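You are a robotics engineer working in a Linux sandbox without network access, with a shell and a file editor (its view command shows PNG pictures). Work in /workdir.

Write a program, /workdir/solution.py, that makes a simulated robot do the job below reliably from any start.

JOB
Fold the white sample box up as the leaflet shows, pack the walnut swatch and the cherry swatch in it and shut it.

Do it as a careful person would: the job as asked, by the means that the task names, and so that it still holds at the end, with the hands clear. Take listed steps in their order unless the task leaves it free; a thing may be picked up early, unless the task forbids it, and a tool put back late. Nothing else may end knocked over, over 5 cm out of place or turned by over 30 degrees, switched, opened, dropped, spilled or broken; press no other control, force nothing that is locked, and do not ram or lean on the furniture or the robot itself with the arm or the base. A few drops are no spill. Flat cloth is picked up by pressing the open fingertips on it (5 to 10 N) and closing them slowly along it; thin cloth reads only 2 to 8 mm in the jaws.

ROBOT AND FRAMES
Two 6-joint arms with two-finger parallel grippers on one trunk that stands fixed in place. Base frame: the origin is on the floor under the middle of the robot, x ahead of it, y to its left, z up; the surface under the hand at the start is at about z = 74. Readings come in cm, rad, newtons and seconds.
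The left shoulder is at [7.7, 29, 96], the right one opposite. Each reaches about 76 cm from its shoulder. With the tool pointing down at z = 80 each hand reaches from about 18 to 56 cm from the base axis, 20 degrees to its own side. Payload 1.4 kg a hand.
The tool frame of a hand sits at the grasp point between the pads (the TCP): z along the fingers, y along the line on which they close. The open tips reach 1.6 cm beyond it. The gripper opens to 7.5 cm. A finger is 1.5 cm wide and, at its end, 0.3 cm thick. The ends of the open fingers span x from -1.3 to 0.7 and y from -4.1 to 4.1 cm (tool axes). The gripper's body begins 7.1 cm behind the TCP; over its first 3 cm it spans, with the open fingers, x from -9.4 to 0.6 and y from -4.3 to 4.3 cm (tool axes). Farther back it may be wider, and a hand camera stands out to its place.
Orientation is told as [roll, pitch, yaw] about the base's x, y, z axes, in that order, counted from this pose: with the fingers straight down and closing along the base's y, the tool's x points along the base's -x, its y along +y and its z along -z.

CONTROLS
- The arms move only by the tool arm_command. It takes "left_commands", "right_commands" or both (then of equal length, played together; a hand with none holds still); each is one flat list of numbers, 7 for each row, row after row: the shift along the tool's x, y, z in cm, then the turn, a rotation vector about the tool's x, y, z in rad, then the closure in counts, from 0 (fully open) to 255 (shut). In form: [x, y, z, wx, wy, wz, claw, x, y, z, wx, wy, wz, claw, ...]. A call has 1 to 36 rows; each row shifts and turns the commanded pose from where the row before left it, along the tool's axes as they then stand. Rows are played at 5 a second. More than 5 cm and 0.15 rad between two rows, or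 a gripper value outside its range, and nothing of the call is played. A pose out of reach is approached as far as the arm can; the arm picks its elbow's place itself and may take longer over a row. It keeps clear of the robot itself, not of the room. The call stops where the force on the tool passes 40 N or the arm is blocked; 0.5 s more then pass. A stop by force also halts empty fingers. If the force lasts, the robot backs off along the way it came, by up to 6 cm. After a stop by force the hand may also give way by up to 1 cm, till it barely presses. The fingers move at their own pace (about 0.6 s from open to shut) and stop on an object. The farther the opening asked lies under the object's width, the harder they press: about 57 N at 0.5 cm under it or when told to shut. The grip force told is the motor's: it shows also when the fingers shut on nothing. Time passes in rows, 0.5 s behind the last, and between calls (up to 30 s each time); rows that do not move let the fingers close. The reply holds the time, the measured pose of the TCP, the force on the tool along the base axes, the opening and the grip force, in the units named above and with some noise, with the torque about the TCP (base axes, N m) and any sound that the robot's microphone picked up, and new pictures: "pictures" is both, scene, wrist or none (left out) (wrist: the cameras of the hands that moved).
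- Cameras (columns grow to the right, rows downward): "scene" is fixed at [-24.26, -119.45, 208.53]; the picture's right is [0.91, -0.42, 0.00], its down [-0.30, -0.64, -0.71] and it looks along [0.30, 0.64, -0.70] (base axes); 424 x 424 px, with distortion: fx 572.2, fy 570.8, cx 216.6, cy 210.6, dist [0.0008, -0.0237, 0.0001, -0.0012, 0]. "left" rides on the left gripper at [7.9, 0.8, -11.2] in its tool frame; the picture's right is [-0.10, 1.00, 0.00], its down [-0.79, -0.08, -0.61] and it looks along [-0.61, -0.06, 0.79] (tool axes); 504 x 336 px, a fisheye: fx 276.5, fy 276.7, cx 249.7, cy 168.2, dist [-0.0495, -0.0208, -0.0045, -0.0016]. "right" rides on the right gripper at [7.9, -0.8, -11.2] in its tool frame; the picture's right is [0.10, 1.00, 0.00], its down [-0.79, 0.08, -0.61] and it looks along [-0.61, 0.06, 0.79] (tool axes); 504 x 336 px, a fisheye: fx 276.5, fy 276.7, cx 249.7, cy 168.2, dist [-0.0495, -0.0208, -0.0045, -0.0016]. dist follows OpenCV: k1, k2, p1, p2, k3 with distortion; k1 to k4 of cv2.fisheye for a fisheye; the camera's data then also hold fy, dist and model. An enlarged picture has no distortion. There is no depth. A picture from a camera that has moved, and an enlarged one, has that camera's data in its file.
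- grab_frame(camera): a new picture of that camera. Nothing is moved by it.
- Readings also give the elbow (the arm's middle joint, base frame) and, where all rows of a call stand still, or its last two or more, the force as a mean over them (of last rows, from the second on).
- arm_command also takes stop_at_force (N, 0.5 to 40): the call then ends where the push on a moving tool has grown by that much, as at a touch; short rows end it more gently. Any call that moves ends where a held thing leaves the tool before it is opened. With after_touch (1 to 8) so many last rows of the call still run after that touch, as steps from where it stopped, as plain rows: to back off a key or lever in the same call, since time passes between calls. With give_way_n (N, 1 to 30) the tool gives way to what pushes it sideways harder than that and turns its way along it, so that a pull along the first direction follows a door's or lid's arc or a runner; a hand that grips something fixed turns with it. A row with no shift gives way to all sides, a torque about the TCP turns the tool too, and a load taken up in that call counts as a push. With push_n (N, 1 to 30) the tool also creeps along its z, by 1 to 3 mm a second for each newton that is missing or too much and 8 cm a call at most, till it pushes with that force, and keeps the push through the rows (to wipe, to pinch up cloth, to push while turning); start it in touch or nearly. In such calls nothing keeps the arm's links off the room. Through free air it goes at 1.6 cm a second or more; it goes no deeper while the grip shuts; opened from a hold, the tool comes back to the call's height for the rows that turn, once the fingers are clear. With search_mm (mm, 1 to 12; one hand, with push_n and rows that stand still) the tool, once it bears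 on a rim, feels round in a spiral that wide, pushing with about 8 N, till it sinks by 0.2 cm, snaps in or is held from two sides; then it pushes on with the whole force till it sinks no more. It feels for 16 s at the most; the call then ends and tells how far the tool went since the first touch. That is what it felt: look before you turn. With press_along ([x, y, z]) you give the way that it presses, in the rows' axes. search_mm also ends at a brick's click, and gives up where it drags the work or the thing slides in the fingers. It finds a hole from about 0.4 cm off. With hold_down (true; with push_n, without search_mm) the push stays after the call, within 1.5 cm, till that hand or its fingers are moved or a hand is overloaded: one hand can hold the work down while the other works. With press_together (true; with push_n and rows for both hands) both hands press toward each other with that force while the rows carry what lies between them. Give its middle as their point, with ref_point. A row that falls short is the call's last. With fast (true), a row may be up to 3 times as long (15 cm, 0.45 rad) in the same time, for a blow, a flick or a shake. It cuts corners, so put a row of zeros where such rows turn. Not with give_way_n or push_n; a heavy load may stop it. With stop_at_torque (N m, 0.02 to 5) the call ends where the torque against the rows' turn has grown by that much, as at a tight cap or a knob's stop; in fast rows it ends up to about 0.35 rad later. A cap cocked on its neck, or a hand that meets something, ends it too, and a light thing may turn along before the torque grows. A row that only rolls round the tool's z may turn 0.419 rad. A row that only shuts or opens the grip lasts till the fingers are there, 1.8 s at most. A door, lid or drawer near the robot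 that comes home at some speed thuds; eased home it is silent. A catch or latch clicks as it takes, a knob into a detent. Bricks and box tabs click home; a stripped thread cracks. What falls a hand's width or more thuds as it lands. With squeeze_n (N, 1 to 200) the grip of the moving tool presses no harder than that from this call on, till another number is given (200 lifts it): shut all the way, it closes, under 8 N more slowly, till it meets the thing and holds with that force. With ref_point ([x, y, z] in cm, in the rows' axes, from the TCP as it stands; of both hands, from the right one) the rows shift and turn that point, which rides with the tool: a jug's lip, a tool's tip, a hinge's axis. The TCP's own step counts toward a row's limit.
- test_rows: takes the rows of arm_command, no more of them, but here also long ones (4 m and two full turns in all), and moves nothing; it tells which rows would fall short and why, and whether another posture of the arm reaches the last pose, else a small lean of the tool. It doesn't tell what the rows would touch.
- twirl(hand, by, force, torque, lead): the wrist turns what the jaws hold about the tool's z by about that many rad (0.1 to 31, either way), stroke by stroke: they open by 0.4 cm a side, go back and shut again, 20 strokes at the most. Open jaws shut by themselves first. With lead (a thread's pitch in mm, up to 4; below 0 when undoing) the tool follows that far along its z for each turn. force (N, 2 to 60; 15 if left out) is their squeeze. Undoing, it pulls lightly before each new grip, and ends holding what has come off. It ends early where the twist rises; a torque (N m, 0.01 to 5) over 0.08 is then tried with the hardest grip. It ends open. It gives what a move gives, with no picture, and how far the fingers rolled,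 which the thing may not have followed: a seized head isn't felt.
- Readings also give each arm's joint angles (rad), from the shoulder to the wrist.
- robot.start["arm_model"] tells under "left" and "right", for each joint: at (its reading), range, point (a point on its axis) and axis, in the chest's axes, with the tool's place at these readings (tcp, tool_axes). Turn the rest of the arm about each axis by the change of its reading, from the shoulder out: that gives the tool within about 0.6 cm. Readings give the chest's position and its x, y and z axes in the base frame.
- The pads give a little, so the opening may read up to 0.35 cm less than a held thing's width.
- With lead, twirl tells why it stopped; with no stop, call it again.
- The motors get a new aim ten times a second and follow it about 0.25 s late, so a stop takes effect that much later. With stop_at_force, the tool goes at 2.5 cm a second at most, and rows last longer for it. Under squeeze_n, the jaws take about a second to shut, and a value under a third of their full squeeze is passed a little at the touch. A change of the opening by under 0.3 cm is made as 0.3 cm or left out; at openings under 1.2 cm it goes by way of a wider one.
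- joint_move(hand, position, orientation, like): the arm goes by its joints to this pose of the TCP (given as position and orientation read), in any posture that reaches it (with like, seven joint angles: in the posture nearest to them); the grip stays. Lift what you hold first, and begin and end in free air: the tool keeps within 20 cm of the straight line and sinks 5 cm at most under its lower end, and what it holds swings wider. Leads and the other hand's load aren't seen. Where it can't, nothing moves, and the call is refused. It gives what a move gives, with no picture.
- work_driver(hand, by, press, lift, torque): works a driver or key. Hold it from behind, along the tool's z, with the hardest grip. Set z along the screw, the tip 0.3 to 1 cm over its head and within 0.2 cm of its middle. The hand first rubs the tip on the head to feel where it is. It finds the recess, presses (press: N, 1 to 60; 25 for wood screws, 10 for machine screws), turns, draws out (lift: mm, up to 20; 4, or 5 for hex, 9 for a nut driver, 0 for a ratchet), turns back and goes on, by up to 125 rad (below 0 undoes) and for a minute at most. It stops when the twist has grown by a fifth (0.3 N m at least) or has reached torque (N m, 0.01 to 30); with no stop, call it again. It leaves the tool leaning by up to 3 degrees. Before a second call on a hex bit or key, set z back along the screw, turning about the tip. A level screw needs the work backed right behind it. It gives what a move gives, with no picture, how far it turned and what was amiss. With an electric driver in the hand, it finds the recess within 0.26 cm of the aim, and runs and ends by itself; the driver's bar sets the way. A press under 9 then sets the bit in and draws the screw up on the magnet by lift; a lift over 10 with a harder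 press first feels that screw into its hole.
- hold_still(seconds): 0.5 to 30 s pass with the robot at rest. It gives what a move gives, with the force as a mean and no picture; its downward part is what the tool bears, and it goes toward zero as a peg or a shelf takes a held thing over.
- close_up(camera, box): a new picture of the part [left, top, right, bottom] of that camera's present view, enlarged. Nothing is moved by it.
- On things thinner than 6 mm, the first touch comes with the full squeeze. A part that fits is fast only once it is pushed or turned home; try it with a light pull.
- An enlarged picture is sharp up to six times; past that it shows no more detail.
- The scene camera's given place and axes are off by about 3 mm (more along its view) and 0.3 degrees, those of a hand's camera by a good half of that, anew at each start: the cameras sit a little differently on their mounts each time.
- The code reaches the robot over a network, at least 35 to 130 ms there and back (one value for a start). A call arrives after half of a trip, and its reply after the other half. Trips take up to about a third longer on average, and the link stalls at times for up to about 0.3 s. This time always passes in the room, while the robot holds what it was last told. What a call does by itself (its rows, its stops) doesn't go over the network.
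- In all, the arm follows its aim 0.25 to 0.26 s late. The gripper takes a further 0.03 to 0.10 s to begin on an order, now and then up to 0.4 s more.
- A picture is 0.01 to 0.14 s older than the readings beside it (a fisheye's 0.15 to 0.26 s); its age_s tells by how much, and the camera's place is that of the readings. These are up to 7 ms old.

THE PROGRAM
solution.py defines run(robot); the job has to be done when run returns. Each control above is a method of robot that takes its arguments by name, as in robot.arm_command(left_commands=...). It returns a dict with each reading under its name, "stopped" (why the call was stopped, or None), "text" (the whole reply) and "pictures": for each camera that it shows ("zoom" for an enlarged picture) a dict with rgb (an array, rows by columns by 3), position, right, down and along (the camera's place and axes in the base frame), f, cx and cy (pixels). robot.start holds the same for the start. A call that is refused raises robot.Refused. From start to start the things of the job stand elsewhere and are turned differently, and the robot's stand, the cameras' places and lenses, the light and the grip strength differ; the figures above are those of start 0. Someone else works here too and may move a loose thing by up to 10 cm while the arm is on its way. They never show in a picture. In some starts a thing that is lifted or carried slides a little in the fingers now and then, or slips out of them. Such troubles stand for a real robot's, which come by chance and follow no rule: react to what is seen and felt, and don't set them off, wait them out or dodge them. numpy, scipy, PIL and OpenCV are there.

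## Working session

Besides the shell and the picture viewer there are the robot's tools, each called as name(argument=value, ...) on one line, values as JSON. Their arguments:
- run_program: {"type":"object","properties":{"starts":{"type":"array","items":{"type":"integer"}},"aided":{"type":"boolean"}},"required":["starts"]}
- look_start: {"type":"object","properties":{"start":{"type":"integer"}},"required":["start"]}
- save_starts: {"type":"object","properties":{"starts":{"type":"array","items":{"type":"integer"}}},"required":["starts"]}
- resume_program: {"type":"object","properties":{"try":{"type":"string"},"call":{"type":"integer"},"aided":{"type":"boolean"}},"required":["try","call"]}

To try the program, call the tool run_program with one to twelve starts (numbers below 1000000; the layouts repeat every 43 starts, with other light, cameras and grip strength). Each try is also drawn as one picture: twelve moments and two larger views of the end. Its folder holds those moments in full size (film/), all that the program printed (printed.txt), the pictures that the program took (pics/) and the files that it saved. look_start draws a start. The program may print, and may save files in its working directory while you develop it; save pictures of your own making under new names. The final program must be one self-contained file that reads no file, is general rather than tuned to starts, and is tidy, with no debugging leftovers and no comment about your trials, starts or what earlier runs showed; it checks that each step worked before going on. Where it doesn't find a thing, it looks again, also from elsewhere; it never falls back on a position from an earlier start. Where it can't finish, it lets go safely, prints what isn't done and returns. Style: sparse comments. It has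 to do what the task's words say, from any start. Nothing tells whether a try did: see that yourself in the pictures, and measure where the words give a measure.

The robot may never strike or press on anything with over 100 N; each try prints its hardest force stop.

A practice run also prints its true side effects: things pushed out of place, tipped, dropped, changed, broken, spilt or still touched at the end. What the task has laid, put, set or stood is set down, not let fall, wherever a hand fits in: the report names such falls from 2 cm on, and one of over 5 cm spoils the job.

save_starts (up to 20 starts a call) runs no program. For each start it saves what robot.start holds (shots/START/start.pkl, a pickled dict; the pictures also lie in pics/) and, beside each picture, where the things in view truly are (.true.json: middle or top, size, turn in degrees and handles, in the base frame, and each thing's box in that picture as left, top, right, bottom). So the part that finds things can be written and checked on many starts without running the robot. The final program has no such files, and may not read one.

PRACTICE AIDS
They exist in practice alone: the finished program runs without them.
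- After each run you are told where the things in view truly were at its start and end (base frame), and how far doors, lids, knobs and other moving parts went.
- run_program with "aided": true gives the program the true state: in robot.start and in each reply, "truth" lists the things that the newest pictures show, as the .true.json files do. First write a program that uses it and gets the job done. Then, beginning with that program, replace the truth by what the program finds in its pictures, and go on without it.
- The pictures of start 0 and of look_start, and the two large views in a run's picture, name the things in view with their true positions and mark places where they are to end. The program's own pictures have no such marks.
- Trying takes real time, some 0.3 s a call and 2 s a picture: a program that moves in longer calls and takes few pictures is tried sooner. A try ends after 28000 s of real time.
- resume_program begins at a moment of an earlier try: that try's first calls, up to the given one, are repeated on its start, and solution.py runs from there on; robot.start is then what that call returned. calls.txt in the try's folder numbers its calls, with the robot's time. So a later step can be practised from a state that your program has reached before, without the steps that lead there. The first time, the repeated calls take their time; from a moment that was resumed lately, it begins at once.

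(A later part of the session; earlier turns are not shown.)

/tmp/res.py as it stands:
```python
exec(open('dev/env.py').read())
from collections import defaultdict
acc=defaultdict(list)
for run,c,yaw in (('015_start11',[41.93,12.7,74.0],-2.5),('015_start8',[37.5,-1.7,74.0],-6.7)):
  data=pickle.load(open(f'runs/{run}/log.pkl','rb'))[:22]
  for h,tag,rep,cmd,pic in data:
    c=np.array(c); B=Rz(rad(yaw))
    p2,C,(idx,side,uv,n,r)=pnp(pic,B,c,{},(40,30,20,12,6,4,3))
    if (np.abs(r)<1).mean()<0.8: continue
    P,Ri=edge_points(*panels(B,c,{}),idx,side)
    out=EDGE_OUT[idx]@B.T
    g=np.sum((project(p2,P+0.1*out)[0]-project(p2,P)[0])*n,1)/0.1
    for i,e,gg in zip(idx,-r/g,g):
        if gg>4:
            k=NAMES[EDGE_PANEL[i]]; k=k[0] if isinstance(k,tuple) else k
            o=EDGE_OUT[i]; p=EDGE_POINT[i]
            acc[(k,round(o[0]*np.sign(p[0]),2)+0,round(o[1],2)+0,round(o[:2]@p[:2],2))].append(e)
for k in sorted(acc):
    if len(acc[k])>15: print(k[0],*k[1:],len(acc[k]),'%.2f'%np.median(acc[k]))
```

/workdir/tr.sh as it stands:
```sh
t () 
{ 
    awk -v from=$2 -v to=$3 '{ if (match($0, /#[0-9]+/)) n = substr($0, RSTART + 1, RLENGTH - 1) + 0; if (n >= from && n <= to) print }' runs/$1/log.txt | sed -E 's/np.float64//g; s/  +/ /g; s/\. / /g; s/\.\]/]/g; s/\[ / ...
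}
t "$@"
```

```bash
cd /workdir; for r in 075_start11 071_start19; do a=$(grep -m1 "ROLL_OVER" runs/$r/log.txt | sed -E 's/#([0-9]+).*/\1/'); bash tr.sh $r $((a+10)) $((a+42)) 190 | head -24; done; bash tr.sh 077_start51 0 9999 190 | grep -A22 ROLL_OVER | tail -16
```

```text
 #446 r at [0.5 -4.9 6.8] lag [-0.5 -0.1 0 ] F [-1 1 -4] ff [0 1 -3] w5.9 front=86 top=47 inner=22 (41.8, 8.6, -27.0)
 #447 r at [0.3 -4.2 4.9] lag [-0.3 0.1 0.3] F [-1 0 -5] ff [0 0 -5] w5.5 front=88 top=65 inner=30 FFE=94 (41.8, 8.6, -27.0)
 #448 r at [0.3 -4.1 3.9] lag [-0.3 -0.2 0.1] F [-1 0 -5] ff [0 0 -5] w4.6 front=91 top=76 inner=32 FS=88 (41.8, 8.6, -27.0)
 #449 r at [0.2 -4.1 3.2] lag [-0.2 -0.5 -0.1] F [-1 0 -4] ff [0 1 -5] w4.3 top=85 FS=89 (41.8, 8.6, -27.0)
 #450 r at [0.2 -4.7 2.8] lag [-0.2 -0.6 -0.4] F [-1 2 -5] ff [0 2 -4] w3.6 top=94 FS=90 (41.8, 8.6, -27.0)
 #451 r at [0.2 -8.3 1 ] lag [-0.2 0 0.5] F [0 1 -8] ff [0 2 -9] w3.3 top=98 inner=47 FFE=92 (41.8, 8.6, -27.0)
 !! #452 arm_command stopped in row 1 (right hand): the force on the tool passed its limit at 40 N (the readings are from after the stop); the commanded pose is now the measured one
#452 TROUBLE Trouble('an arm was stopped') t=741 front=90 top=97 inner=50 FS=90 FFE=91 FBE=90 NS=90 NFE=91 NBE=88 (41.8, 8.6, 74.2, -28.0, 0)
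 #462 NARROW front [54 49 61] true [52 56 26] eye [-5 -16 28] 529/48 89/536* 113/843* 122/890*
#462 = t=756 front=52 top=56 inner=26 FS=85 FFE=89 FBE=89 NS=90 NFE=89 NBE=88 (41.1, 10.2, 74.1, -19.0, 0) | est err(-0.2 -0.6 -1) top=49/56 inner=61/26
#462 ROLL_OVER front wall: right (2.2, -1, 0) merit 1.01 help (('base', 0, 5.5), 25, 0.0, 45, 20, -55)
 #464 look l 185/13 err(-0.6 -0.4 -0) top=49/56 inner=61/26
 #465 l at [0.3 5.5 0.9] lag [0.1 -0.1 0.1] F [1 -1 -2] ff [0 0 0] w0.0 NFE=89 front=52 top=56 inner=26 FS=85 FFE=89 (41.1, 10.2, -19.0)
 #468 look r 189/30 err(-0.6 -0.2 -0) top=49/56 inner=61/26
 #469 r at [2 -12.3 2.9] lag [0.2 0.2 -0.2] F [-1 1 -2] ff [0 0 0] w7.5 (41.1, 10.2, -19.0)
 #470 r at [2.2 -12.1 2.5] lag [0 -0.1 0.2] F [0 1 -0] ff [0 0 0] w7.5 (41.1, 10.2, -19.0)
 #471 r at [2.6 -10 3.1] lag [-0.4 -0.2 -0.2] F [0 1 -2] ff [0 1 1] w7.5 front=59 (41.1, 10.2, -19.0)
 #472 r at [2.5 -8.9 3.6] lag [-0.3 -0.6 -0.3] F [-1 2 -0] ff [0 2 1] w7.5 front=75 (41.1, 10.2, -19.0)
 #473 r at [2.5 -8.5 3.7] lag [-0.3 -0.4 -0.2] F [-1 3 -1] ff [0 3 0] w7.5 front=82 (41.1, 10.2, -19.0)
 #474 r at [2.5 -7.9 3.7] lag [-0.3 -0.3 -0.2] F [-1 4 -2] ff [0 4 -0] w7.5 NFE=91 front=90 FFE=94 (41.1, 10.2, -19.0)
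 #475 r at [2.4 -4.7 4 ] lag [-0.2 0.1 -0.8] F [-1 3 -9] ff [0 1 -5] w4.6 front=73 top=32 inner=84 FFE=87 (41.1, 10.2, -18.0)
 #476 r at [2.4 -4.9 3.7] lag [-0.2 -0.4 -1.3] F [-1 4 -10] ff [0 2 -4] w4.2 front=77 top=0 inner=116 FS=87 (41.1, 10.2, -18.0)
 #477 r at [2.3 -8.4 3.1] lag [-0.1 0.1 -1.5] F [-1 3 -17] ff [0 2 -9] w4.2 front=78 top=3 inner=119 FS=89 FFE=89 (41.1, 10.2, -18.0)
 !! #478 arm_command stopped in row 1 (right hand): the held thing left the tool; the commanded pose is now the measured one
 #399 r at [0.4 -7.7 8.4] lag [-0.4 -0.1 -0.5] F [0 1 -2] ff [0 1 -1] w6.0 front=63 top=44 (38.6, 2.1, 2.0)
 #400 r at [0.3 -5 6.8] lag [-0.3 0 0 ] F [0 1 -3] ff [0 1 -3] w6.0 front=74 top=60 inner=20 (38.6, 2.1, 2.0)
 #401 r at [0.3 -4.6 4.9] lag [-0.3 0.5 0.3] F [-1 1 -5] ff [0 0 -5] w5.4 front=72 top=79 inner=27 (38.6, 2.1, 2.0)
 #402 r at [0.4 -4 4.2] lag [-0.4 -0.3 -0.2] F [-1 1 -6] ff [0 0 -5] w4.6 NS=91 front=79 top=83 NFE=97 inner=28 FS=91 FFE=98 (38.6, 2.1, 2.0)
 #403 r at [0.3 -4 3.7] lag [-0.3 -0.6 -0.5] F [0 1 -6] ff [0 1 -5] w4.2 NS=92 front=83 top=86 FFE=96 (38.6, 2.1, 2.0)
 #404 r at [0.3 -4.4 3.4] lag [-0.3 -0.8 -1 ] F [0 1 -7] ff [0 2 -4] w3.7 front=84 top=81 NFE=95 inner=40 FFE=90 (38.6, 2.1, 2.0)
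 #405 r at [0.2 -7.8 1 ] lag [-0.2 -0.5 0.6] F [0 0 -8] ff [0 2 -9] w3.6 NS=90 front=90 top=97 NFE=90 inner=46 (38.6, 2.1, 2.0)
 #406 r at [0.2 -7.7 -0.1] lag [-0.2 -0.6 0.4] F [0 0 -9] ff [0 2 -12] w3.3 inner=52 (38.6, 2.1, 2.0)
 #407 r at [0.1 -7.8 0.2] lag [-0.1 -0.5 0.3] F [1 0 5] ff [0 2 0] w3.3 front=88 (38.6, 2.1, 2.0)
 #418 NARROW front [53 51 64] true [52 52 63] eye [-9 -6 27] 594/23 393/73* 485/158* 407/334*
#418 = t=645 front=52 top=52 inner=63 FS=89 FFE=89 FBE=86 NS=88 NFE=88 NBE=89 (38.6, 2.0, 74.1, 2.0, 0) | est err(-0.2 0.0 0) 
#418 ROLL_OVER front wall: right (0, -1, 0) merit 0.98 help (('base', 0, 5.5), 25, 0.0, 315, 35, -90)
 #420 look l 147/27 err(-0.2 -0.1 1) 
 #421 l at [0.1 5.7 0.8] lag [-0.1 -0.1 0.2] F [0 -2 -3] ff [0 0 0] w0.0 NS=88 front=52 top=52 NFE=88 inner=63 FS=89 FFE=89 (38.6, 2.0, 2.0)
 #424 look r 188/29 err(-0.1 -0.1 0) 
 #425 r at [-0.5 -12.1 2.7] lag [0.5 -0.1 -0.1] F [0 0 -1] ff [0 0 0] w7.5 (38.6, 2.0, 2.0)
 #426 r at [0.3 -12 2.7] lag [-0.3 -0.1 0 ] F [0 0 -0] ff [0 0 0] w7.5 (38.6, 2.0, 2.0)
 #427 r at [-0.3 -12.2 2.3] lag [0.3 0 0.4] F [0 -1 2] ff [0 0 0] w7.5 (38.6, 2.0, 2.0)
 #428 r at [0.2 -12.2 2.8] lag [-0.2 0 -0.1] F [1 -1 3] ff [0 0 0] w7.5 (38.6, 2.0, 2.0)
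 #429 r at [0.3 -10.1 3.4] lag [-0.3 -0.2 -0.6] F [0 1 -1] ff [0 1 1] w7.5 front=58 (38.6, 2.0, 2.0)
 #430 r at [0.4 -9.1 3.8] lag [-0.4 -0.4 -0.5] F [0 2 -2] ff [0 2 1] w7.5 front=72 (38.6, 2.0, 2.0)
 #431 r at [0.3 -8.6 3.9] lag [-0.3 -0.3 -0.4] F [0 3 -3] ff [0 3 1] w7.5 front=80 (38.6, 2.0, 2.0)
 #340 r at [0.1 -7.9 7.5] lag [-0.1 -0.7 -0.1] F [0 1 -1] ff [0 1 -1] w6.0 top=36 front=72 (39.7, 6.9, -19.0)
 #341 r at [0.1 -5.5 6.5] lag [-0.1 0.1 0.2] F [-1 1 -3] ff [0 1 -3] w6.0 inner=20 top=46 front=86 NFE=89 (39.7, 6.9, -19.0)
 #342 r at [0.1 -4.5 4.9] lag [-0.1 0.5 0.3] F [-1 1 -6] ff [0 0 -5] w5.5 inner=28 top=62 front=91 FFE=94 NFE=94 NS=86 (39.7, 6.9, -19.0)
 #343 r at [0.1 -4.6 4.1] lag [-0.1 0.3 0 ] F [-1 3 -7] ff [0 0 -5] w4.6 inner=31 top=73 FFE=95 NS=87 (39.7, 6.9, -19.0)
 #344 r at [0 -4.1 3.3] lag [0 -0.5 -0.2] F [-1 2 -6] ff [0 1 -5] w4.2 top=81 FFE=94 FS=88 NS=88 (39.7, 6.9, -19.0)
 #345 r at [0 -4.7 2.9] lag [0 -0.5 -0.5] F [0 3 -6] ff [0 2 -4] w3.4 inner=32 top=90 FFE=92 NFE=92 (39.7, 6.9, -19.0)
 #346 r at [0.1 -8.2 1.4] lag [-0.1 -0.1 0.2] F [0 2 -10] ff [0 2 -9] w3.4 inner=41 top=98 FS=90 NS=90 (39.7, 6.9, -19.0)
 !! #347 arm_command stopped in row 1 (right hand): the force on the tool passed its limit at 40 N (the readings are from after the stop); the commanded pose is now the measured one
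 !! #348 arm_command stopped in row 1 (right hand): the held thing left the tool; the commanded pose is now the measured one
 #350 r at [0.1 -8.5 -0.1] lag [-0.1 0.2 0.5] F [0 2 -12] ff [0 2 -12] w3.3 inner=52 top=97 front=88 FFE=90 NFE=90 (39.7, 6.7, -19.0)
 #351 r at [0.1 -8.5 0 ] lag [-0.1 0.1 0.5] F [0 2 3] ff [0 2 0] w3.3 (39.7, 6.7, -19.0)
 #364 NARROW front [88 79 100] true [90 78 101] eye [-3 -5 29] 330/9 285/155* 334/377* 280/347*
#364 = t=583 front=90 top=78 inner=101 FS=90 FFE=90 FBE=91 NS=90 NFE=90 NBE=88 (39.7, 6.7, 74.1, -19.0, 0) | est err(-0.5 -0.3 -2) NFE=83/90
#364 LOCK front wall: left (0, -1, 0) merit 1.50 help None
 #367 look l 231/7 err(-0.6 -0.6 -2) NFE=83/90
 #368 l at [-0.3 -7.6 1.5] lag [0.3 -0.2 0 ] F [0 0 -1] ff [0 0 0] w3.6 inner=101 top=78 front=90 (39.7, 6.7, -19.0)
```

```bash
cd /workdir; cat src/65_tasks.py; cat src/50_plan.py; sed -n 1,100p src/40_cell.py
```

```text
# Tasks: each stroke with the ways in which it may be done

ALONG = {'inner': (-2.4, -1.2, 0, 1.2, 2.4), 'side': (-5.5, -3, 0, 3, 5.5), 'wing': (19.3, 21, 22.8, 24.5),
         'tuck': (-5.5, -3, 0, 3, 5.5)}
PITCHES = (-28, -14, 0, 14, 28)
FRONT, LID = ['front', 'top', 'inner'], ['back', 'lid', 'tuck']
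SIDES, WINGS = ['far side', 'near side'], ['near wing', 'far wing']
EARS = ['near back ear', 'far back ear', 'near front ear', 'far front ear']


def upright(spot, force, width, yaw, lean, towards):
    return 0.5 * np.cos(rad(lean))


def pressing(shape, spots, force):
    """A hand holds the card down with both fingertips."""
    ways = product(spots, range(0, 360, 30), (-40, *PITCHES))
    task = Task(shape, press, [(spot, force, OPEN, yaw, pitch, yaw) for spot, yaw, pitch in ways], liking=upright)
    task.room -= 0.7
    return task


def leaning(shape, spots, force, towards):
    """A hand holds the card down with shut fingers while it leans out of the other one's way."""
    ways = product(spots, [force], [0.0], range(0, 360, 45), (20, 35), (towards - 35, towards, towards + 35))
    return Task(shape, press, ways, liking=upright)


def nipping(shape, name):
    along = ALONG[name.split()[-1]]
    return Task(shape, nip, product([name], along, (1, -1), PITCHES), [name],
                lambda name, at, body, pitch: -abs(pitch) / 40 - abs(at - np.mean(along)) / 50)


def sweeping(shape, name, limit):
    kind, out = name.split()[-1], WAY[NAMES.index(name), 0]
    spots, force = {'side': ([('base', out * u, v) for u in (-5, -1.5) for v in (-6, -3, 0, 3, 6)], 25),
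                    'wing': ([('lid', out * u, v) for u in (-5, -1.5) for v in (17, 19.5, 22, 25)], 20),
                    'tuck': ([('lid', u, v) for u in (-4.5, 0, 4.5) for v in (16, 18)], 20)}[kind]
    ways = product([name], [limit], ALONG[kind], (1, -1), PITCHES, ((12, 12), (12, 32), (24, 24)))
    return Task(shape, sweep, ways, [name], lambda *way: -abs(way[4]) / 50 - way[5][0] / 200, pressing(shape, spots, force))


def turning_in(shape, name):
    end, side = WAY[NAMES.index(name), 1], BLANK[name][0]
    ways = [(name, 1, lean) for lean in (5, 15, 24)] + [(name, -1, lean) for lean in (26, 30, 34)]
    return Task(shape, fold_ear, ways, [name, side], lambda name, body, lean: 0.2 * body - abs(lean - 20) / 100,
                pressing(shape, [('base', u, -end * v) for u in (-4, 0, 4) for v in (2, 6, 10)], 16))


def fronting(shape, stroke):
    return Task(shape, stroke, product((-2.2, 0, 2.2), (1, -1), PITCHES), FRONT + EARS[2:],
                lambda along, body, pitch: -abs(pitch) / 60 - abs(along) / 20,
                leaning(shape, [('base', 0, v) for v in (3, 5.5)], 25, -90))


def in_base(shape):
    return leaning(shape, [('base', u, v) for u in (-4, 0, 4) for v in (-2, 1.5)], 14, 90)


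def lifting(shape):
    return Task(shape, lift_lid, product(WINGS, (1, -1), (0, 8, 16)), WINGS, helper=in_base(shape))


def swinging(shape, home):
    helper = in_base(shape)
    if home:
        helper = Task(shape.folded({'back': 90, 'lid': 62}), tuck_in, product((-3, 0, 3), (1, -1), PITCHES), FRONT + LID,
                      lambda along, body, pitch: -abs(pitch) / 40 - abs(along) / 10, nearest=5)
    return Task(shape, swing_lid, product((-3, 0, 3), range(-90, 91, 30), (48, 55), [home]), LID,
                lambda along, yaw, lean, home: lean / 50 - abs(along) / 20, helper)


def locking(shape):
    return Task(shape, lock_front, product((-2.2, 0, 2.2), (1, -1), PITCHES), FRONT + EARS[2:],
                lambda along, body, pitch: -abs(pitch - 10) / 40 - abs(along) / 10)


def closing(shape):
    return Task(shape, press_lid, product((-3, 0, 3), (1, -1), PITCHES), FRONT + LID,
                lambda along, body, pitch: -abs(pitch) / 40 - abs(along) / 10)


def carrying(shape, swatch, goals):
    """Goals are (pose, height of the floor, height of the approach), the best first."""
    leans = [(0, 0), *product((12, 24, 36), [0]), (12, 180), (24, 180), *product((10,), (-90, 90)),
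             *product((18,), (-135, -45, 45, 135))]

    def liking(swatch, goal, body, flip, along, lean):
        rank = [goal is other for other in goals].index(True)
        return -lean[0] / 40 - abs(lean[0] * np.sin(rad(lean[1]))) / 15 - abs(along) / 5 - rank / 20
    return Task(shape, carry, product([swatch], goals, (0, 180), (0, 180), (0, -2.5, 2.5), leans), liking=liking)


# Planning

BARE, FAIR, GOOD, AMPLE = 0.1, 0.45, 1.1, 1.5  # merits of a plan, about its least clearance
OUTLINE = CORNERS + [42, 44, 49, 50, 53, 54, 55, 57]
FEET = [('base', u, v) for u in (-8, 8) for v in (-7, 7)] + [('lid', u, v) for u in (-6, 6) for v in (15, 25)]


def card_room(steps, shapes, touched):
    """Clearance of the hand from the table and from the raised panels; its fingers may meet the touched ones."""
    balls = hand_at(steps.tcp, steps.R, steps.width)
    room = (balls[..., 2] - balls[..., 3] - shapes[0].t[0, 2])[..., HAND[:, 2] < -2].min((1, 2)) * 2
    for k, shape in shapes.items():
        here, flat = balls[:, k % balls.shape[1]], shape.flat()
        room = np.minimum(room, np.minimum(shape.gap(here[:, ~FINGERS], flat),
                                           shape.gap(here[:, FINGERS], flat + list(touched)) + 0.5))
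    return room


def apart(worker, helpers, firm):
    """Gap between a working arm and each helping one; a rough pass leaves the likeliest for a fine one."""
    rough = ball_gap(helpers[0][:, OUTLINE], worker[0, 1::3][:, OUTLINE].reshape(-1, 4))
    near, gaps = np.argsort(-np.minimum(rough - 1.5, firm) - 0.01 * rough)[:20], np.full(len(rough), -1.0)
    gaps[near] = np.min([ball_gap(b[near], a[::-2].reshape(-1, 4)) for a, b in zip(worker, helpers)], 0) - 0.8
    return gaps


class Task:
    """The ways of doing one stroke. stroke(shape, *option) gives its steps and the creases' angles at each.

    The other hand does the helper's task meanwhile, and comes nearest at that task's step numbered nearest.
    """

    def __init__(self, shape, stroke, options, touched=(), liking=lambda *option: 0, helper=None, nearest=0):
        self.stroke, self.options, self.helper, self.nearest = stroke, list(options), helper, nearest
        strokes = [stroke(shape, *option) for option in self.options]
        shapes = {k: shape.folded(folds) for k, (_, folds) in enumerate(strokes[0]) if folds is not None}
        self.steps = Step(*(np.array([[step[i] for step, _ in s] for s in strokes], float) for i in range(6)))
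        self.room = card_room(self.steps, shapes, touched)
        self.liking = np.array([liking(*option) for option in self.options], float)
        if helper:
            room = card_room(Step(*(a[:, :1] for a in helper.steps)), shapes, ())
            helper.room = np.minimum(helper.room, room)

    def way(self, shape, option):
        return [step for step, _ in self.stroke(shape, *option)]


Plan = namedtuple('Plan', 'merit arm option help')


class Planner(Cell):

    def rate(self, arm, task, R=np.eye(3), t=ZERO):
        """The ways that this arm can take, their merits, and its balls as they stand and as they are commanded."""
        good = np.flatnonzero(task.room > 0)
        steps = Step(*(a[good] for a in task.steps)).moved(R, t)
        q, aim = arm.solve(steps)
        merit = np.minimum(task.room[good], 10 * np.minimum(arm.margin(q), arm.margin(aim)).min(1) - 0.3)
        good, q, aim, width, merit = (a[merit > 0] for a in (good, q, aim, steps.width, merit))
        (p, R), (to, To) = arm.fk(q)[:2], arm.fk(aim)[:2]
        twist = np.arccos(np.minimum((np.sum(R * To, (2, 3)) - 1) / 2, 1))
        strain = np.maximum(norm(to - p, axis=2) / 11.5, twist / 0.35)
        balls = np.stack([arm.balls(q, width), arm.balls(aim, width)])
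        room = [8 * (1 - strain), own_gap(balls).min(0) - 0.5]
        room += [block_gap(balls[0], *block) - 0.3 for block in self.things.values()]
        return good, np.minimum(np.min(room, (0, 2), initial=AMPLE), merit), balls

    def plan(self, task, R=np.eye(3), t=ZERO, least=0, enough=np.inf):
        """The best way to do a task, were the box first moved by (R, t)."""
        best, score, helper = Plan(-1, None, None, None), -np.inf, task.helper
        for arm in self.arms.values():
            good, merit, balls = self.rate(arm, task, R, t)
            if helper and merit.max(initial=0) > least:
                ways, firm, bodies = self.rate(self.other(arm), helper, R, t)
                if not len(ways):
                    continue
            for i in np.argsort(-worth(merit, task.liking[good]))[:16]:
                value, liking, option = merit[i], task.liking[good[i]], None
                if value > least and worth(value, liking) > score and helper:
                    both = np.minimum(firm, apart(balls[:, i], bodies[:, :, helper.nearest], firm))
                    j = np.argmax(worth(both, helper.liking[ways]))
                    value, option = min(value, both[j]), helper.options[ways[j]]
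                if value > least and worth(value, liking) > score:
                    best, score = Plan(value, arm, task.options[good[i]], option), worth(value, liking)
                if best.merit > enough:
                    return best
        return best

    def stands(self, shape, R, t):
        """Room that the box would have on the table, were it moved by (R, t)."""
        feet = np.array([shape.at(*foot) for foot in FEET if foot[0] in shape.flat()]) @ R.T + t
        rim = with_radii(shape.edge(RIM, 0 * RIM)[0] @ R.T + t, 0)
        blocks = [PLATFORM, TRUNK] + [block for thing, block in self.things.items() if thing not in self.contents]
        return min(self.inland(feet).min(), *(block_gap(rim, *block) for block in blocks))

    def ease(self, tasks, least, R=np.eye(3), t=ZERO, enough=GOOD):
        """The merit of the hardest of these tasks, or 0 if it is below least."""
        for task in tasks:
            enough = min(enough, self.plan(task, R, t, least, enough).merit)
            if enough < least:
                return 0
        return enough

    def sure_ease(self, tasks, least, centre, way, angle):
        """As ease, for a move of the box that may end a little off."""
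        merit = self.ease(tasks, least, *motion(centre, way, angle))
        for x, y, slip in ((1, 1, -3.5), (1, -1, 3.5), (-1, 1, 3.5), (-1, -1, -3.5)):
            if merit > max(least, 0.35):
                merit = 0.35 + self.ease(tasks, max(least - 0.35, BARE), *motion(centre, way + [x, y, 0], angle + slip),
                                         merit - 0.35)
        return merit * (merit > least)

    def course(self, way, angle):
        """Moves from where the box is, the last one given, between which it can be slid straight; None if there are none."""
        shape, goal = self.box.shape(), np.array([*way[:2], angle])
        least = min(self.stands(shape, np.eye(3), ZERO) - 0.3, 0.8)

        def free(a, b):
            return all(self.stands(shape, *motion(shape.t[0], move * [1, 1, 0], move[2])) > least
                       for move in np.linspace(a, b, 3 + int(norm((b - a) * [1, 1, 0.3]) / 3))[1:-1])

        if free(ZERO, goal):
            return [goal]
        for via in sorted(product((0, 0.5, 1), repeat=3), key=np.std):
            if free(via * goal, via * goal) and free(ZERO, via * goal) and free(via * goal, goal):
                return [via * goal, goal]

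    def moves(self, notch, step, reach, room):
        """Shifts and turns that take the box to where it has room, with their costs, the smallest first."""
        shape, (*_, yaw) = self.box.shape(), self.box.pose
        turns = (np.arange(-45, 76, notch) - yaw + 180) % 360 - 180 if 'lid' in shape.flat() else [0]
        moves = [(np.array([x, y, self.table]) - shape.t[0], angle)
                 for x, y, angle in product(np.arange(25., 50, step), np.arange(-reach, reach + 1, 4.), turns)]
        for cost, way, angle in sorted(((norm(w) / 25 + abs(a) / 50, w, a) for w, a in moves), key=lambda move: move[0]):
            if not settled(way, angle) and self.stands(shape, *motion(shape.t[0], way, angle)) > room:
                yield cost, way, angle

    def best_move(self, lines):
        """The name of a line of tasks and the course of a small move of the box that brings it well within reach,
        and other lines too if it can."""
        centre, bonus = self.box.shape().t[0], 0.5 * (len(lines) > 1)
        best, score, ease = (next(iter(lines)), []), -np.inf, 0
        for grid, name in product(((15, 2, 22, 1.5), (7.5, 1, 30, 0.6)), lines):
            for cost, way, angle in self.moves(*grid):
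                if bonus - cost < score:
                    break
                merit = self.sure_ease(lines[name], max(BARE, GOOD + (score + cost - bonus) / 2.5), centre, way, angle)
                if merit and (course := self.course(way, angle)):
                    more = any(self.ease(lines[other], 0.7, *motion(centre, way, angle), 0.7) for other in lines if other != name)
                    if (value := 2.5 * (merit - GOOD) - cost + bonus * more) > score:
                        best, score, ease = (name, course), value, merit
            if ease > FAIR:
                break
        return best


def settled(way, angle):
    return norm(way) < 1 and abs(angle) < 3.5


def worth(merit, liking):
    return merit + liking + 3 * np.minimum(merit - 0.6, 0)


def motion(centre, way, angle):
    R = turn(Z, angle)
    return R, centre + way - R @ centre


# Moving and looking

TABLE = 74.0
WIDE, NARROW = [20, 0, 484, 335], [90, 0, 410, 20]  # parts of a hand camera's picture


class Cell:
    """The robot with what it knows of the table."""

    def __init__(self, robot):
        self.robot, self.reply = robot, robot.start
        self.arms = {hand: Arm(robot.start, hand) for hand in HANDS}
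        self.box = Tracker(TABLE)
        self.things, self.swatches, self.contents, self.top, self.view = {}, [], {}, None, None
        self.clicks, self.doubts = 0, []
        self.random = np.random.default_rng(0)

    @property
    def table(self):
        return self.box.x[2]

    def inland(self, points):
        """How far points lie within the table's edges; under the robot these cannot be seen."""
        start, _, _, out = self.top
        return (dot(start, out) - np.maximum(points[..., :2], [20, -np.inf]) @ out.T).min(-1)

    def shapes(self):
        """The box as it is believed to be, and as it may be instead."""
        shape = self.box.shape()
        return [shape] + [other for other in map(shape.folded, self.doubts) if other.differs(shape)]

    def other(self, arm):
        return self.arms['right' if arm.hand == 'left' else 'left']

    def take(self, reply):
        self.reply = reply
        self.clicks += sum(line.count('click') for line in reply['text'].splitlines() if line.startswith('heard'))
        for arm in self.arms.values():
            arm.read(reply)

    def rows(self, arm, path, pace):
        """Rows, with the aim after each, for a path of (joint angles, opening or None)."""
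        rows, aim, (p, R), claw = [], arm.aim, arm.aim_pose, arm.claw
        for goal, width in path:
            goal, start, first = goal - arm.offset, aim, claw
            last = claw if width is None else 255 * np.clip(1 - width / OPEN, 0, 1)
            ends = [arm.fk(start + f * (goal - start))[:2] for f in np.linspace(0, 1, 5)]
            length = max(max(norm(b[0] - a[0]) / pace, norm(rvec(a[1].T @ b[1])) / min(0.13, pace / 20))
                         for a, b in zip(ends, ends[1:]))
            n = max(1, int(np.ceil(4 * length)))
            for f in np.arange(1, n + 1) / n:
                aim, claw = start + f * (goal - start), first + f * (last - first)
                to, To = arm.fk(aim)[:2]
                rows.append(([*R.T @ (to - p), *rvec(R.T @ To), round(claw)], aim, (to, To)))
                p, R = to, To
        return rows

    def play(self, paths, pace=4.0, wait=0, touch=False, **options):
        """Move the arms along their paths together; False if the robot stopped on the way. They go on if card has
        only slipped from between the fingers, and once more, slowly, if a touch that was meant came too hard."""
        rows = {arm: self.rows(arm, path, pace) for arm, path in paths.items()}
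        n = max(map(len, rows.values())) + wait
        for r in rows.values():
            r += [([0] * 6 + r[-1][0][6:], *r[-1][1:])] * (n - len(r))
        for i in range(0, n, 36):
            commands = {a.hand + '_commands': [float(x) for row in r[i:i + 36] for x in row[0]] for a, r in rows.items()}
            self.take(self.robot.arm_command(**commands, **options))
            for arm, r in rows.items():
                row, arm.aim, arm.aim_pose = r[i:i + 36][-1]
                arm.claw = row[6]
            if self.reply['stopped'] or 'out of reach' in self.reply['text']:
                stop = re.search(r'row (\d+).*(left the tool|passed its limit)', self.reply['text'])
                holds = {arm: [(arm.aim + arm.offset, None)] for arm in self.arms.values() if arm.holding and arm not in rows}
                for arm in self.arms.values() if self.reply['stopped'] else rows:
                    arm.aim, arm.aim_pose, arm.adrift = arm.reading, read_pose(self.reply, arm.hand), True
                slipped = stop and stop[2] == 'left the tool'
                if not (slipped or stop and touch) or any(len(arm.load) for arm in rows):
                    return False
                if holds and not self.play(holds, pace=1.2, touch=True):
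                    return False
                rest = {arm: [(aim + arm.offset, OPEN * (1 - row[6] / 255)) for row, aim, _ in r[i + int(stop[1]) - 1:]]
                        for arm, r in rows.items()}
                return self.play(rest, pace if slipped else 1, touch=touch and slipped, **options)
        return True

    def move(self, paths, **options):
        if not self.play(paths, **options):
            raise Trouble('an arm was stopped')

    def resume(self, arm):
        """After a stop the commanded pose is not known exactly; a joint move in free air sets it anew."""
        p, R = arm.aim_pose
        if arm.adrift or norm(p - read_pose(self.reply, arm.hand)[0]) > 3:
            angles = Rotation.from_matrix(R @ down()).as_euler('xyz')
            with suppress(self.robot.Refused):
                self.take(self.robot.joint_move(hand=arm.hand, position=p.tolist(), orientation=angles.tolist(),
                                                like=list(self.reply[arm.hand + '_joint angles'])))
                arm.adrift = False

    def grip(self, arm, width, wait=2, **options):
```

```bash
cd /workdir; sed -n 100,220p src/40_cell.py; cat src/20_arm.py
```

```text
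    def grip(self, arm, width, wait=2, **options):
        self.move({arm: [(arm.aim + arm.offset, width)]}, wait=wait, **options)

    def room(self, arm, q, width=None, other=None):
        """Clearance of an arm from the robot itself and from the things that stay where they are."""
        balls = arm.balls(q, width)
        gaps = [own_gap(balls), *(block_gap(balls, *block) for block in self.things.values())]
        return np.min(gaps + ([] if other is None else [ball_gap(balls, other)]), 0) - 0.5

    def other_balls(self, arm):
        other = self.other(arm)
        return np.vstack([other.balls(other.q), other.balls(other.aim + other.offset)])

    def route(self, arm, goal, width, caution):
        """A path in joint space whose clearance grows away from its ends by caution cm a rad, or None."""
        shapes, other, start = self.shapes(), self.other_balls(arm), arm.aim + arm.offset

        def gap(q):
            balls = np.vstack([arm.balls(q, w) for w in {round(arm.width), round(width)}])
            return min(self.room(arm, q, max(width, arm.width), other) + 1, *(shape.gap(balls) for shape in shapes),
                       (balls[:, 2] - balls[:, 3]).min() - self.table)

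        ends = [(q, gap(q) - 0.2, min(arm.margin(q) - 0.001, 0.05)) for q in (start, goal)]

        def slack(q):
            if arm.margin(q) < min(m for _, _, m in ends):
                return -1
            return gap(q) - min(2.0, *(g + caution * norm(q - end) for end, g, _ in ends))

        def free(a, b):
            length, gone = norm((b - a) * [55, 55, 45, 28, 24, 12]) + 1e-6, 0
            while gone < length:
                s = slack(a + (b - a) * gone / length)
                if s < 0:
                    return False
                gone += max(0.7, s + 0.7)
            return slack(b) >= 0

        def raised(q, height):
            p, R = arm.fk(q)[:2]
            return arm.ik(p + height * Z, R)

        if free(start, goal):
            return [goal]
        trees = [[(start, None)], [(goal, None)]]
        seeds = [(k, raised(q, h)) for h in (4, 8, 14) for k, q in enumerate((start, goal))]
        for i in range(250):
            k, q = seeds[i] if i < len(seeds) else (i % 2, None)
            if q is None:
                q = start + self.random.random() * (goal - start) + self.random.normal(0, 0.15 + i / 600, 6)
            near = min(trees[k], key=lambda n: norm(n[0] - q))
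            if not free(near[0], q):
                continue
            trees[k].append((q, near))
            across = min(trees[1 - k], key=lambda n: norm(n[0] - q))
            if free(q, across[0]):
                halves = [[], []]
                for half, node in ((halves[k], trees[k][-1]), (halves[1 - k], across)):
                    while node:
                        half.append(node[0])
                        node = node[1]
                path, short = halves[0][::-1] + halves[1], []
                while len(path) > 1:
                    j = next(j for j in range(len(path) - 1, 0, -1) if j == 1 or free(path[0], path[j]))
                    path = path[j:]
                    short.append(path[0])
                return short
        return None

    def travel(self, arm, goal, width=None, wait=1):
        for caution in (4, 1.5, 0):
            if path := self.route(arm, goal, arm.width if width is None else width, caution):
                break
        else:
            raise Trouble(f'no free way for the {arm.hand} arm')
        self.move({arm: [(q, width) for q in path]}, wait=wait)
        self.resume(arm)
        arm.sag = 0

    def snap(self, arm, box=WIDE):
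        other = self.other(arm)
        picture = self.robot.close_up(camera=arm.hand, box=box)['pictures']['zoom']
        view = View(picture, other.balls(other.q)[len(HAND):])
        p, R = read_pose(self.reply, arm.hand)
        view.arm, view.q, view.mount = arm, arm.q - arm.offset, (R.T @ (view.eye - p), R.T @ view.M)
        self.box.place(view, self.box.x)
        return view

    def adopt(self, box):
        self.box = box
        for swatch, place in self.contents.items():
            swatch.pose = box.pose + turn(Z, box.pose[2]) @ place
            self.things[swatch] = swatch.block
        for arm in self.arms.values():
            own = box.x[box.own(arm)]
            arm.offset = own[:6] + own[6:12]


# The arms

SERVO = np.array([80, 80, 80, 10, 10, 10]) * 100.0  # N cm per rad
FLEX = rad([0.12, 0.05, 0.05, 0.3, 0.35, 0.5]) / 100  # rad per N cm
FRICTION = rad([0.2, 0.7, 0.45, 0.2, 0.35, 0.25])  # by which a moving joint trails its aim
PLATFORM = np.array([3.65, 0, 82.15]), np.array([13.65, 45, 4.35])  # middle and half size
TRUNK = np.array([-10, 0, 40]), np.array([15, 25, 40])
OPEN = 7.5
TIP = np.array([0.15, 0, 1.6])
WRIST = np.array([-4.4, 0, -16.62])
LINKS = np.r_[[3.8] * 3, np.repeat(np.linspace(4.4, 5.2, 6)[1:], 2), np.linspace(5.5, 4, 6)]  # radii, from the wrist on


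def hand_balls():
    """Balls (x, y, z, r) that cover the shut hand in its tool frame, and the finger that each moves with."""
    balls = []
    for s in (-1, 1):
        for t in np.linspace(0, 1, 6):
            balls.append((0.4 + 0.3 * t, s * (0.1 + 1.5 * t), 1.3 - 6.4 * t, 0.35 + 0.7 * t, s))
            balls.append((-0.2 - 6.7 * t, s * (0.1 + 1.8 * t), 1.3 - 5.9 * t, 0.35 + 0.8 * t, s))
    balls += [(x, y, -6.9, 1.1, 0) for x in (-9.2, -4.4, 0.4) for y in (-5.7, -1.9, 1.9, 5.7)]
    balls += [(-4.4, 0, z, 3.0, 0) for z in (-11, -14, -16.5)]
    balls += [(3.5, 0, -12.2, 1.2, 0), (6.3, 0, -12.2, 1.2, 0), (9.3, 0, -11.9, 2.3, 0)]
    return np.array(balls)


HAND = hand_balls()
FINGERS = HAND[:, 4] != 0
CORNERS = [0, 12, 24, 27, 32, 35, 36, 38, 41]
UPPER_ARM = len(HAND) + len(LINKS) - np.arange(1, 7)
ZERO = np.zeros(3)


class Step(namedtuple('Step', 'at R point width force torque', defaults=(TIP, OPEN, ZERO, ZERO))):
    """A point of the tool at a place, with the load that the hand exerts there; may hold arrays of them."""

    @property
    def tcp(self):
        return self.at - dot(self.R, self.point[..., None, :])

    def raised(self, height):
        return Step(self.at + height * Z, self.R, self.point, self.width)

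    def moved(self, R, t):
        return Step(self.at @ R.T + t, R @ self.R, self.point, self.width, self.force @ R.T, self.torque @ R.T)


def lowest(R):
    """The corner of the fingertip that meets the table first."""
    return TIP - 0.55 * np.clip(R[2, 0] * 10, -1, 1) * U


def with_radii(middles, radii):
    return np.concatenate([middles, np.broadcast_to(np.reshape(radii, (-1, 1)), middles.shape[:-1] + (1,))], -1)


def hand_at(p, R, width):
    local = HAND[:, :3] + np.multiply.outer(np.divide(width, 2), np.outer(HAND[:, 4], V))
    return with_radii(local @ np.swapaxes(R, -1, -2) + p[..., None, :], HAND[:, 3])


def read_pose(reply, hand):
    R = Rotation.from_euler('xyz', reply[hand + '_orientation']).as_matrix() @ down()
    return np.array(reply[hand + '_position'], float), R


class Arm:
    """Kinematics and state of one arm. Joint angles are true ones: the reading plus self.offset."""

    def __init__(self, start, hand):
        model = start['arm_model'][hand]
        chest, origin = np.array(start['chest axes'], float).T, np.array(start['chest position'], float)
        self.hand = hand
        self.side = 1 if hand == 'left' else -1
        self.joints = [i for i, a in enumerate(model['axis']) if norm(a) > 0.5]
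        self.home, self.range = np.array(model['at'])[self.joints], np.array(model['range'])[self.joints]
        self.point = np.array(model['point'])[self.joints] @ chest.T + origin
        self.axis = unit(np.array(model['axis'])[self.joints] @ chest.T)
        self.K = np.array([skew(a) for a in self.axis])
        self.tcp = chest @ model['tcp'] + origin
        self.tool = Rotation.from_matrix(chest @ np.array(model['tool_axes']).T).as_matrix()
        p, R, points, _ = self.fk(np.array([0, 0, 0, 0, np.pi / 2, 0]))
        self.links = np.diff(np.vstack([points[:4], p + R @ WRIST]) @ [1j, 0, 1])
        self.range[2, 0] = 0.3 - np.angle(self.links[2] / self.links[1])
        self.offset, self.sag, self.load = np.zeros(6), 0, np.zeros((0, 4))
        self.claw, self.holding, self.adrift = 0, None, False
        self.read(start)
        self.aim, self.aim_pose = self.reading, read_pose(start, hand)

    def read(self, reply):
        self.reading = np.array(reply[self.hand + '_joint angles'])[self.joints]
        self.width = reply[self.hand + '_gripper_width']
        self.force = np.array(reply[self.hand + '_wrist_force'])

    @property
    def q(self):
        return self.reading + self.offset - (self.aim - self.reading) * SERVO * FLEX

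    def fk(self, q):
        """TCP, tool axes, and a point and the direction of each joint's axis."""
        d = (q - self.home)[..., None, None]
        steps = np.eye(3) + np.sin(d) * self.K + (1 - np.cos(d)) * (self.K @ self.K)
        R, t = np.eye(3), np.zeros(3)
        points, axes = np.empty(q.shape + (3,)), np.empty(q.shape + (3,))
        for i in range(6):
            points[..., i, :], axes[..., i, :] = R @ self.point[i] + t, R @ self.axis[i]
            R = R @ steps[..., i, :, :]
            t = points[..., i, :] - R @ self.point[i]
        return R @ self.tcp + t, R @ self.tool, points, axes

    def where(self, point=TIP):
        p, R = self.fk(self.q)[:2]
        return p + R @ point

    def ik(self, p, R):
        """Joint angles for a pose, elbow up; a pose out of reach gives a straight elbow."""
        shoulder, upper, lower, last = self.links
        wrist = p + R @ WRIST - self.point[0]
        radial = unit(wrist * [1, 1, 0])
        lateral = cross(Z, radial)
        axis = unit(cross(R[..., 2], lateral))
        pitch = (np.arctan2(dot(axis, radial), axis[..., 2]) + np.pi / 2) % (2 * np.pi)
        span = wrist[..., 2] + 1j * dot(wrist, radial) - shoulder - last * np.exp(1j * pitch)
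        cosine = (abs(span) ** 2 - abs(upper) ** 2 - abs(lower) ** 2) / (2 * abs(upper * lower))
        elbow = np.arccos(np.clip(cosine, -1, 1)) - np.angle(lower / upper)
        lift = np.angle(span / (upper + lower * np.exp(1j * elbow)))
        return np.stack([-self.side * np.arctan2(wrist[..., 1], wrist[..., 0]), lift, elbow, pitch - lift - elbow,
                         np.arccos(np.clip(-self.side * dot(R[..., 2], lateral), -1, 1)),
                         self.side * np.arctan2(-dot(R[..., 1], axis), -dot(R[..., 0], axis))], -1)

    def margin(self, q):
        """Distance in rad to the nearest joint limit."""
        return np.minimum(q - self.offset - self.range[:, 0], self.range[:, 1] - q + self.offset).min(-1)

    def solve(self, step):
        """Joint angles for a step, and those to aim at, so that the soft joints exert its load there."""
        q = self.ik(step.tcp, step.R)
        _, _, points, axes = self.fk(q)
        moment = cross(step.at[..., None, :] - points, step.force[..., None, :]) + step.torque[..., None, :]
        return q, q + dot(axes, moment) * (1 / SERVO + FLEX)

    def path(self, steps, extra=0):
        """Aims and openings for steps, with allowances for the arm's sag and its joints' friction."""
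        q, aims = zip(*map(self.solve, steps))
        aims = FRICTION * np.tanh(np.diff([self.q, *q], axis=0) / rad(0.3)) + self.sag + extra + aims
        return [(aim, step.width) for aim, step in zip(aims, steps)]

    def balls(self, q, width=None):
        p, R, points, axes = self.fk(q)
        shoulder, elbow, wrist, fifth = (points[..., i, :] for i in (1, 2, 3, 4))
        knee, wide = elbow - 5.8 * cross(axes[..., 2, :], unit(wrist - elbow)), 3.6 * axes[..., 2, :]
        motor = fifth + 3.1 * self.side * axes[..., 4, :]
        forearm = [wrist + f * (knee + side * wide - wrist) for f in np.linspace(0.2, 1, 5) for side in (1, -1)]
        links = np.stack([*np.linspace(wrist, motor, 3), *forearm, *np.linspace(elbow, shoulder, 6)], -2)
        load = self.load[:, :3] @ np.swapaxes(R, -1, -2) + p[..., None, :]
        return np.concatenate([hand_at(p, R, self.width if width is None else width),
                               with_radii(links, LINKS), with_radii(load, self.load[:, 3])], -2)


def ball_gap(A, B):
    """Least gap between the balls A (..., n, 4) and the balls B (..., m, 4)."""
    a, b = A[..., :3], B[..., :3]
    squares = dot(a, a)[..., None] + dot(b, b)[..., None, :] - 2 * a @ np.swapaxes(b, -1, -2)
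    return ((np.sqrt(np.abs(squares)) - B[..., None, :, 3]).min(-1) - A[..., 3]).min(-1)


def own_gap(balls):
    """Gap between an arm and the robot's platform, and between its hand and its upper arm."""
    return np.minimum(block_gap(balls, *PLATFORM), ball_gap(balls[..., CORNERS, :], balls[..., UPPER_ARM, :]) - 0.7)


def block_gap(balls, middle, half, R=np.eye(3)):
    outside = np.abs((balls[..., :3] - middle) @ R) - half
    return (norm(np.maximum(outside, 0), axis=-1) + np.minimum(outside.max(-1), 0) - balls[..., 3]).min(-1)
```

```bash
cd /workdir; cat src/75_eyes.py | sed -n 1,125p; cat dev/res.py; sed -n 120,140p dev/dbg.py; cat mk.sh; cat dev/resume.txt
```

```text
# Looking

class Swatch:
    def __init__(self, pose, floor, shade):
        self.pose, self.floor, self.shade = pose, floor, shade

    @property
    def block(self):
        return np.array([*self.pose[:2], self.floor + SWATCH[2] / 2]), SWATCH / 2, turn(Z, self.pose[2])


def swatch_border(pose, floor):
    return oblong(*SWATCH[:2])[0] @ turn(Z, pose[2]).T + [*pose[:2], floor]


def evidence(box):
    return box.found - 1.5 * box.missed


def sound(box, odds=1.3):
    return box.found > 40 and box.found > odds * box.missed


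class Eyes(Hands):
    fresh = False  # nothing has touched the box since it was last seen as a whole

    def fit(self, views, folds, pose=None):
        box = self.box.fitted(views[0], folds, pose)
        for view in views[1:]:
            found, missed = box.found, box.missed
            box = box.fitted(view, {name: box.angle(name) for name in folds}, sigma=3)
            box.found, box.missed = box.found + found, box.missed + missed
        return box

    def match(self, views, guesses, reach=14):
        """The box fitted to pictures from each guess of its creases, and sought if it is not where it was."""
        fits = [self.fit(views, folds) for folds in guesses]
        best = max(fits, key=evidence)
        for i, folds in enumerate(guesses if reach and best.found < 2.5 * best.missed else ()):
            self.box.place(views[0], self.box.x)
            pose, _ = search(views[:1], box_rim(self.box.shape().folded(folds)), paler, self.box.pose, reach, 36, 0.4)
            moved = self.fit(views, folds, pose)
            if sound(moved) and evidence(moved) > max(evidence(fits[i]), 0) + 30:
                fits[i] = moved
        return fits

    def look(self, arm, folds={}, reach=14):
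        self.view = self.snap(arm)
        box, = self.match([self.view], [folds], reach)
        self.trace_look(self.view, box, [folds])  # DEV
        if sound(box):
            self.adopt(box)
        self.box.place(self.view, self.box.x)
        return box

    def wood(self, view):
        """The table's colour in a view."""
        grid = np.stack(np.meshgrid(np.arange(18., 80, 2), np.arange(-50., 50, 2), [self.table]), -1).reshape(-1, 3)
        colours = view.colours(grid[None, self.inland(grid) > 2])[0]
        tone = colours[:, 2] - colours[:, 0]
        return np.nanmedian(colours[tone <= np.nanpercentile(tone, 40)], 0)

    def suggest(self, view, box, guesses):
        """Angles of the guessed creases that put card where a view is white, and cut edges or table where it is brown."""
        names, starts, view = list(guesses[0]), np.array([list(folds.values()) for folds in guesses]), deepcopy(view)
        box.place(view, box.x)
        for swatch in self.swatches:
            view.blank_out(*swatch.block)
        shape, eye, moving = box.shape(), view.eye, CARRIED[[NAMES.index(name) for name in names]].any(0)
        rim = np.flatnonzero(moving[EDGE_PANEL])[::4]
        swept = np.vstack([shape.folded(dict(zip(names, angles))).edge(rim, 0 * rim)[0]
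                           for angles in self.random.uniform(starts.min(0) - 15, starts.max(0) + 15, (60, len(names)))])
        within = np.zeros(view.tone.shape, np.uint8)
        cv2.fillConvexPoly(within, cv2.convexHull(view.project(swept)[0].clip(-999, 1999).astype(np.int32)), 1)
        pixels = np.argwhere(cv2.dilate(within, np.ones((9, 9))) & np.isfinite(view.tone))
        chosen = tuple(self.random.permutation(pixels)[:9000].T)
        rays = view.rays[chosen] @ view.M.T
        area = (view.project(swept.mean(0))[1] / view.f) ** 2 * max(len(pixels) / 9000, 1)
        faces = view.colours(shape.edge(RIM, 0 * RIM)[0][None] * 0.8 + 0.2 * shape.t[0])[0]
        card, wood = np.nanpercentile(faces[:, 2] - faces[:, 0], 60), self.wood(view) @ [-1, 0, 1]
        brown = np.nan_to_num((card - view.tone) / max(card - wood, 0.15))
        brown = np.clip(1.6 * brown + cv2.morphologyEx(brown, cv2.MORPH_TOPHAT, np.ones((5, 5))) - 0.55, 0, 1)[chosen]
        ground = eye + rays * ((self.table - eye[2]) / np.minimum(rays[:, 2], -0.01))[:, None]
        leaflet = block_gap(with_radii(np.linspace(ground, (ground + eye) / 2, 8, axis=1), 0), *self.things['leaflet'])
        bare = (1 - brown) * (self.inland(ground) > 1) * (ground[:, 0] > 19) * (leaflet > 1.5)
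        still = shape.cast(eye, rays, ~moving)

        def misfit(angles):
            first, cut = shape.folded(dict(zip(names, angles))).cast(eye, rays, moving, still)
            return area * np.where(np.isinf(first), bare, np.abs(cut - brown)).sum()
        return [dict(zip(names, angles)) for angles in likeliest(misfit, starts, self.random)]

    def confirm(self, arm):
        """Check from where a hand is that the box still stands as planned with."""
        before = self.box.pose
        self.box.may_have_moved(0.3, 1)
        box = self.look(arm)
        if norm((self.box.pose - before) * [1, 1, 0.2]) > 2 or box.missed > max(box.found, 30) and not self.fresh:
            raise Trouble('the box is not where it was')

    def peer(self, target, tried, names=(), distance=27):
        """Bring a camera to a place apart from the tried ones where it sees a point and these creases; gives its arm."""
        shapes, choices = self.shapes(), []
        task = Task(shapes[0], gaze, product([target], distance + np.array([0, -5, 6]), range(-120, 121, 30), (0, 15, 30, 45)))
        task.room = np.min([card_room(task.steps, {0: shape}, ()) - 1 for shape in shapes], 0)
        eyes = task.steps.tcp[:, 0] + task.steps.R[:, 0] @ [7.9, 0, -11.2]
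        merits = [(shapes[0].insight(eye, target, names) if names else 0) - abs(far - distance) / 8 - lean / 60
                  - max(16 - shapes[0].gap(with_radii(eye[None], 0)), 0) / 3 - sum(max(3 - norm(eye - e) / 6, 0) for e in tried)
                  for eye, (_, far, _, lean) in zip(eyes, task.options)]
        for arm in self.arms.values():
            good, room, _ = self.rate(arm, task)
            for i in good[room > 0.9]:
                step, = task.way(shapes[0], task.options[i])
                choices.append((0.4 * norm(arm.solve(step)[0] - arm.q) - merits[i], i, arm.hand, step))
        for _, i, hand, step in sorted(choices)[:4]:
            tried.append(eyes[i])
            self.let_go(*self.arms.values())
            with suppress(Trouble):
                self.park(self.other(self.arms[hand]))
                self.reach(self.arms[hand], step, wait=2)
                return self.arms[hand]

    def locate(self, arm=None):
        """Find the box again: from where a hand is, else from better places."""
        self.box.may_have_moved(0.4, 1.5)
def run(robot):
    c, stages = find_state(robot); drive(c, *stages)
    import glob
    key = (robot.start['time_s'], tuple(robot.start['left_position']), tuple(robot.start['right_position'])); best = None
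    for p in open('/workdir/dev/resume.txt').read().split():
        r = load_all('/workdir/runs/%s/st/%s.pkl' % tuple(p.split('@')[:2]))[0]['reply']
        d = abs(r['time_s'] - key[0]) / 30 + norm(np.subtract(r['left_position'], key[1])) + norm(np.subtract(r['right_position'], key[2]))
        if best is None or d < best[0]: best = d, p
    log('resuming', best); run, n, *stages = best[1].split('@')
    return restore('/workdir/runs/%s/st/%s.pkl' % (run, n), robot), stages
cat src/[0-8]*.py dev/dbg.py "$@" > solution.py
068_start13@788@lid 068_start13@836@lid 068_start7@888@lid 068_start10@1018@lid
```

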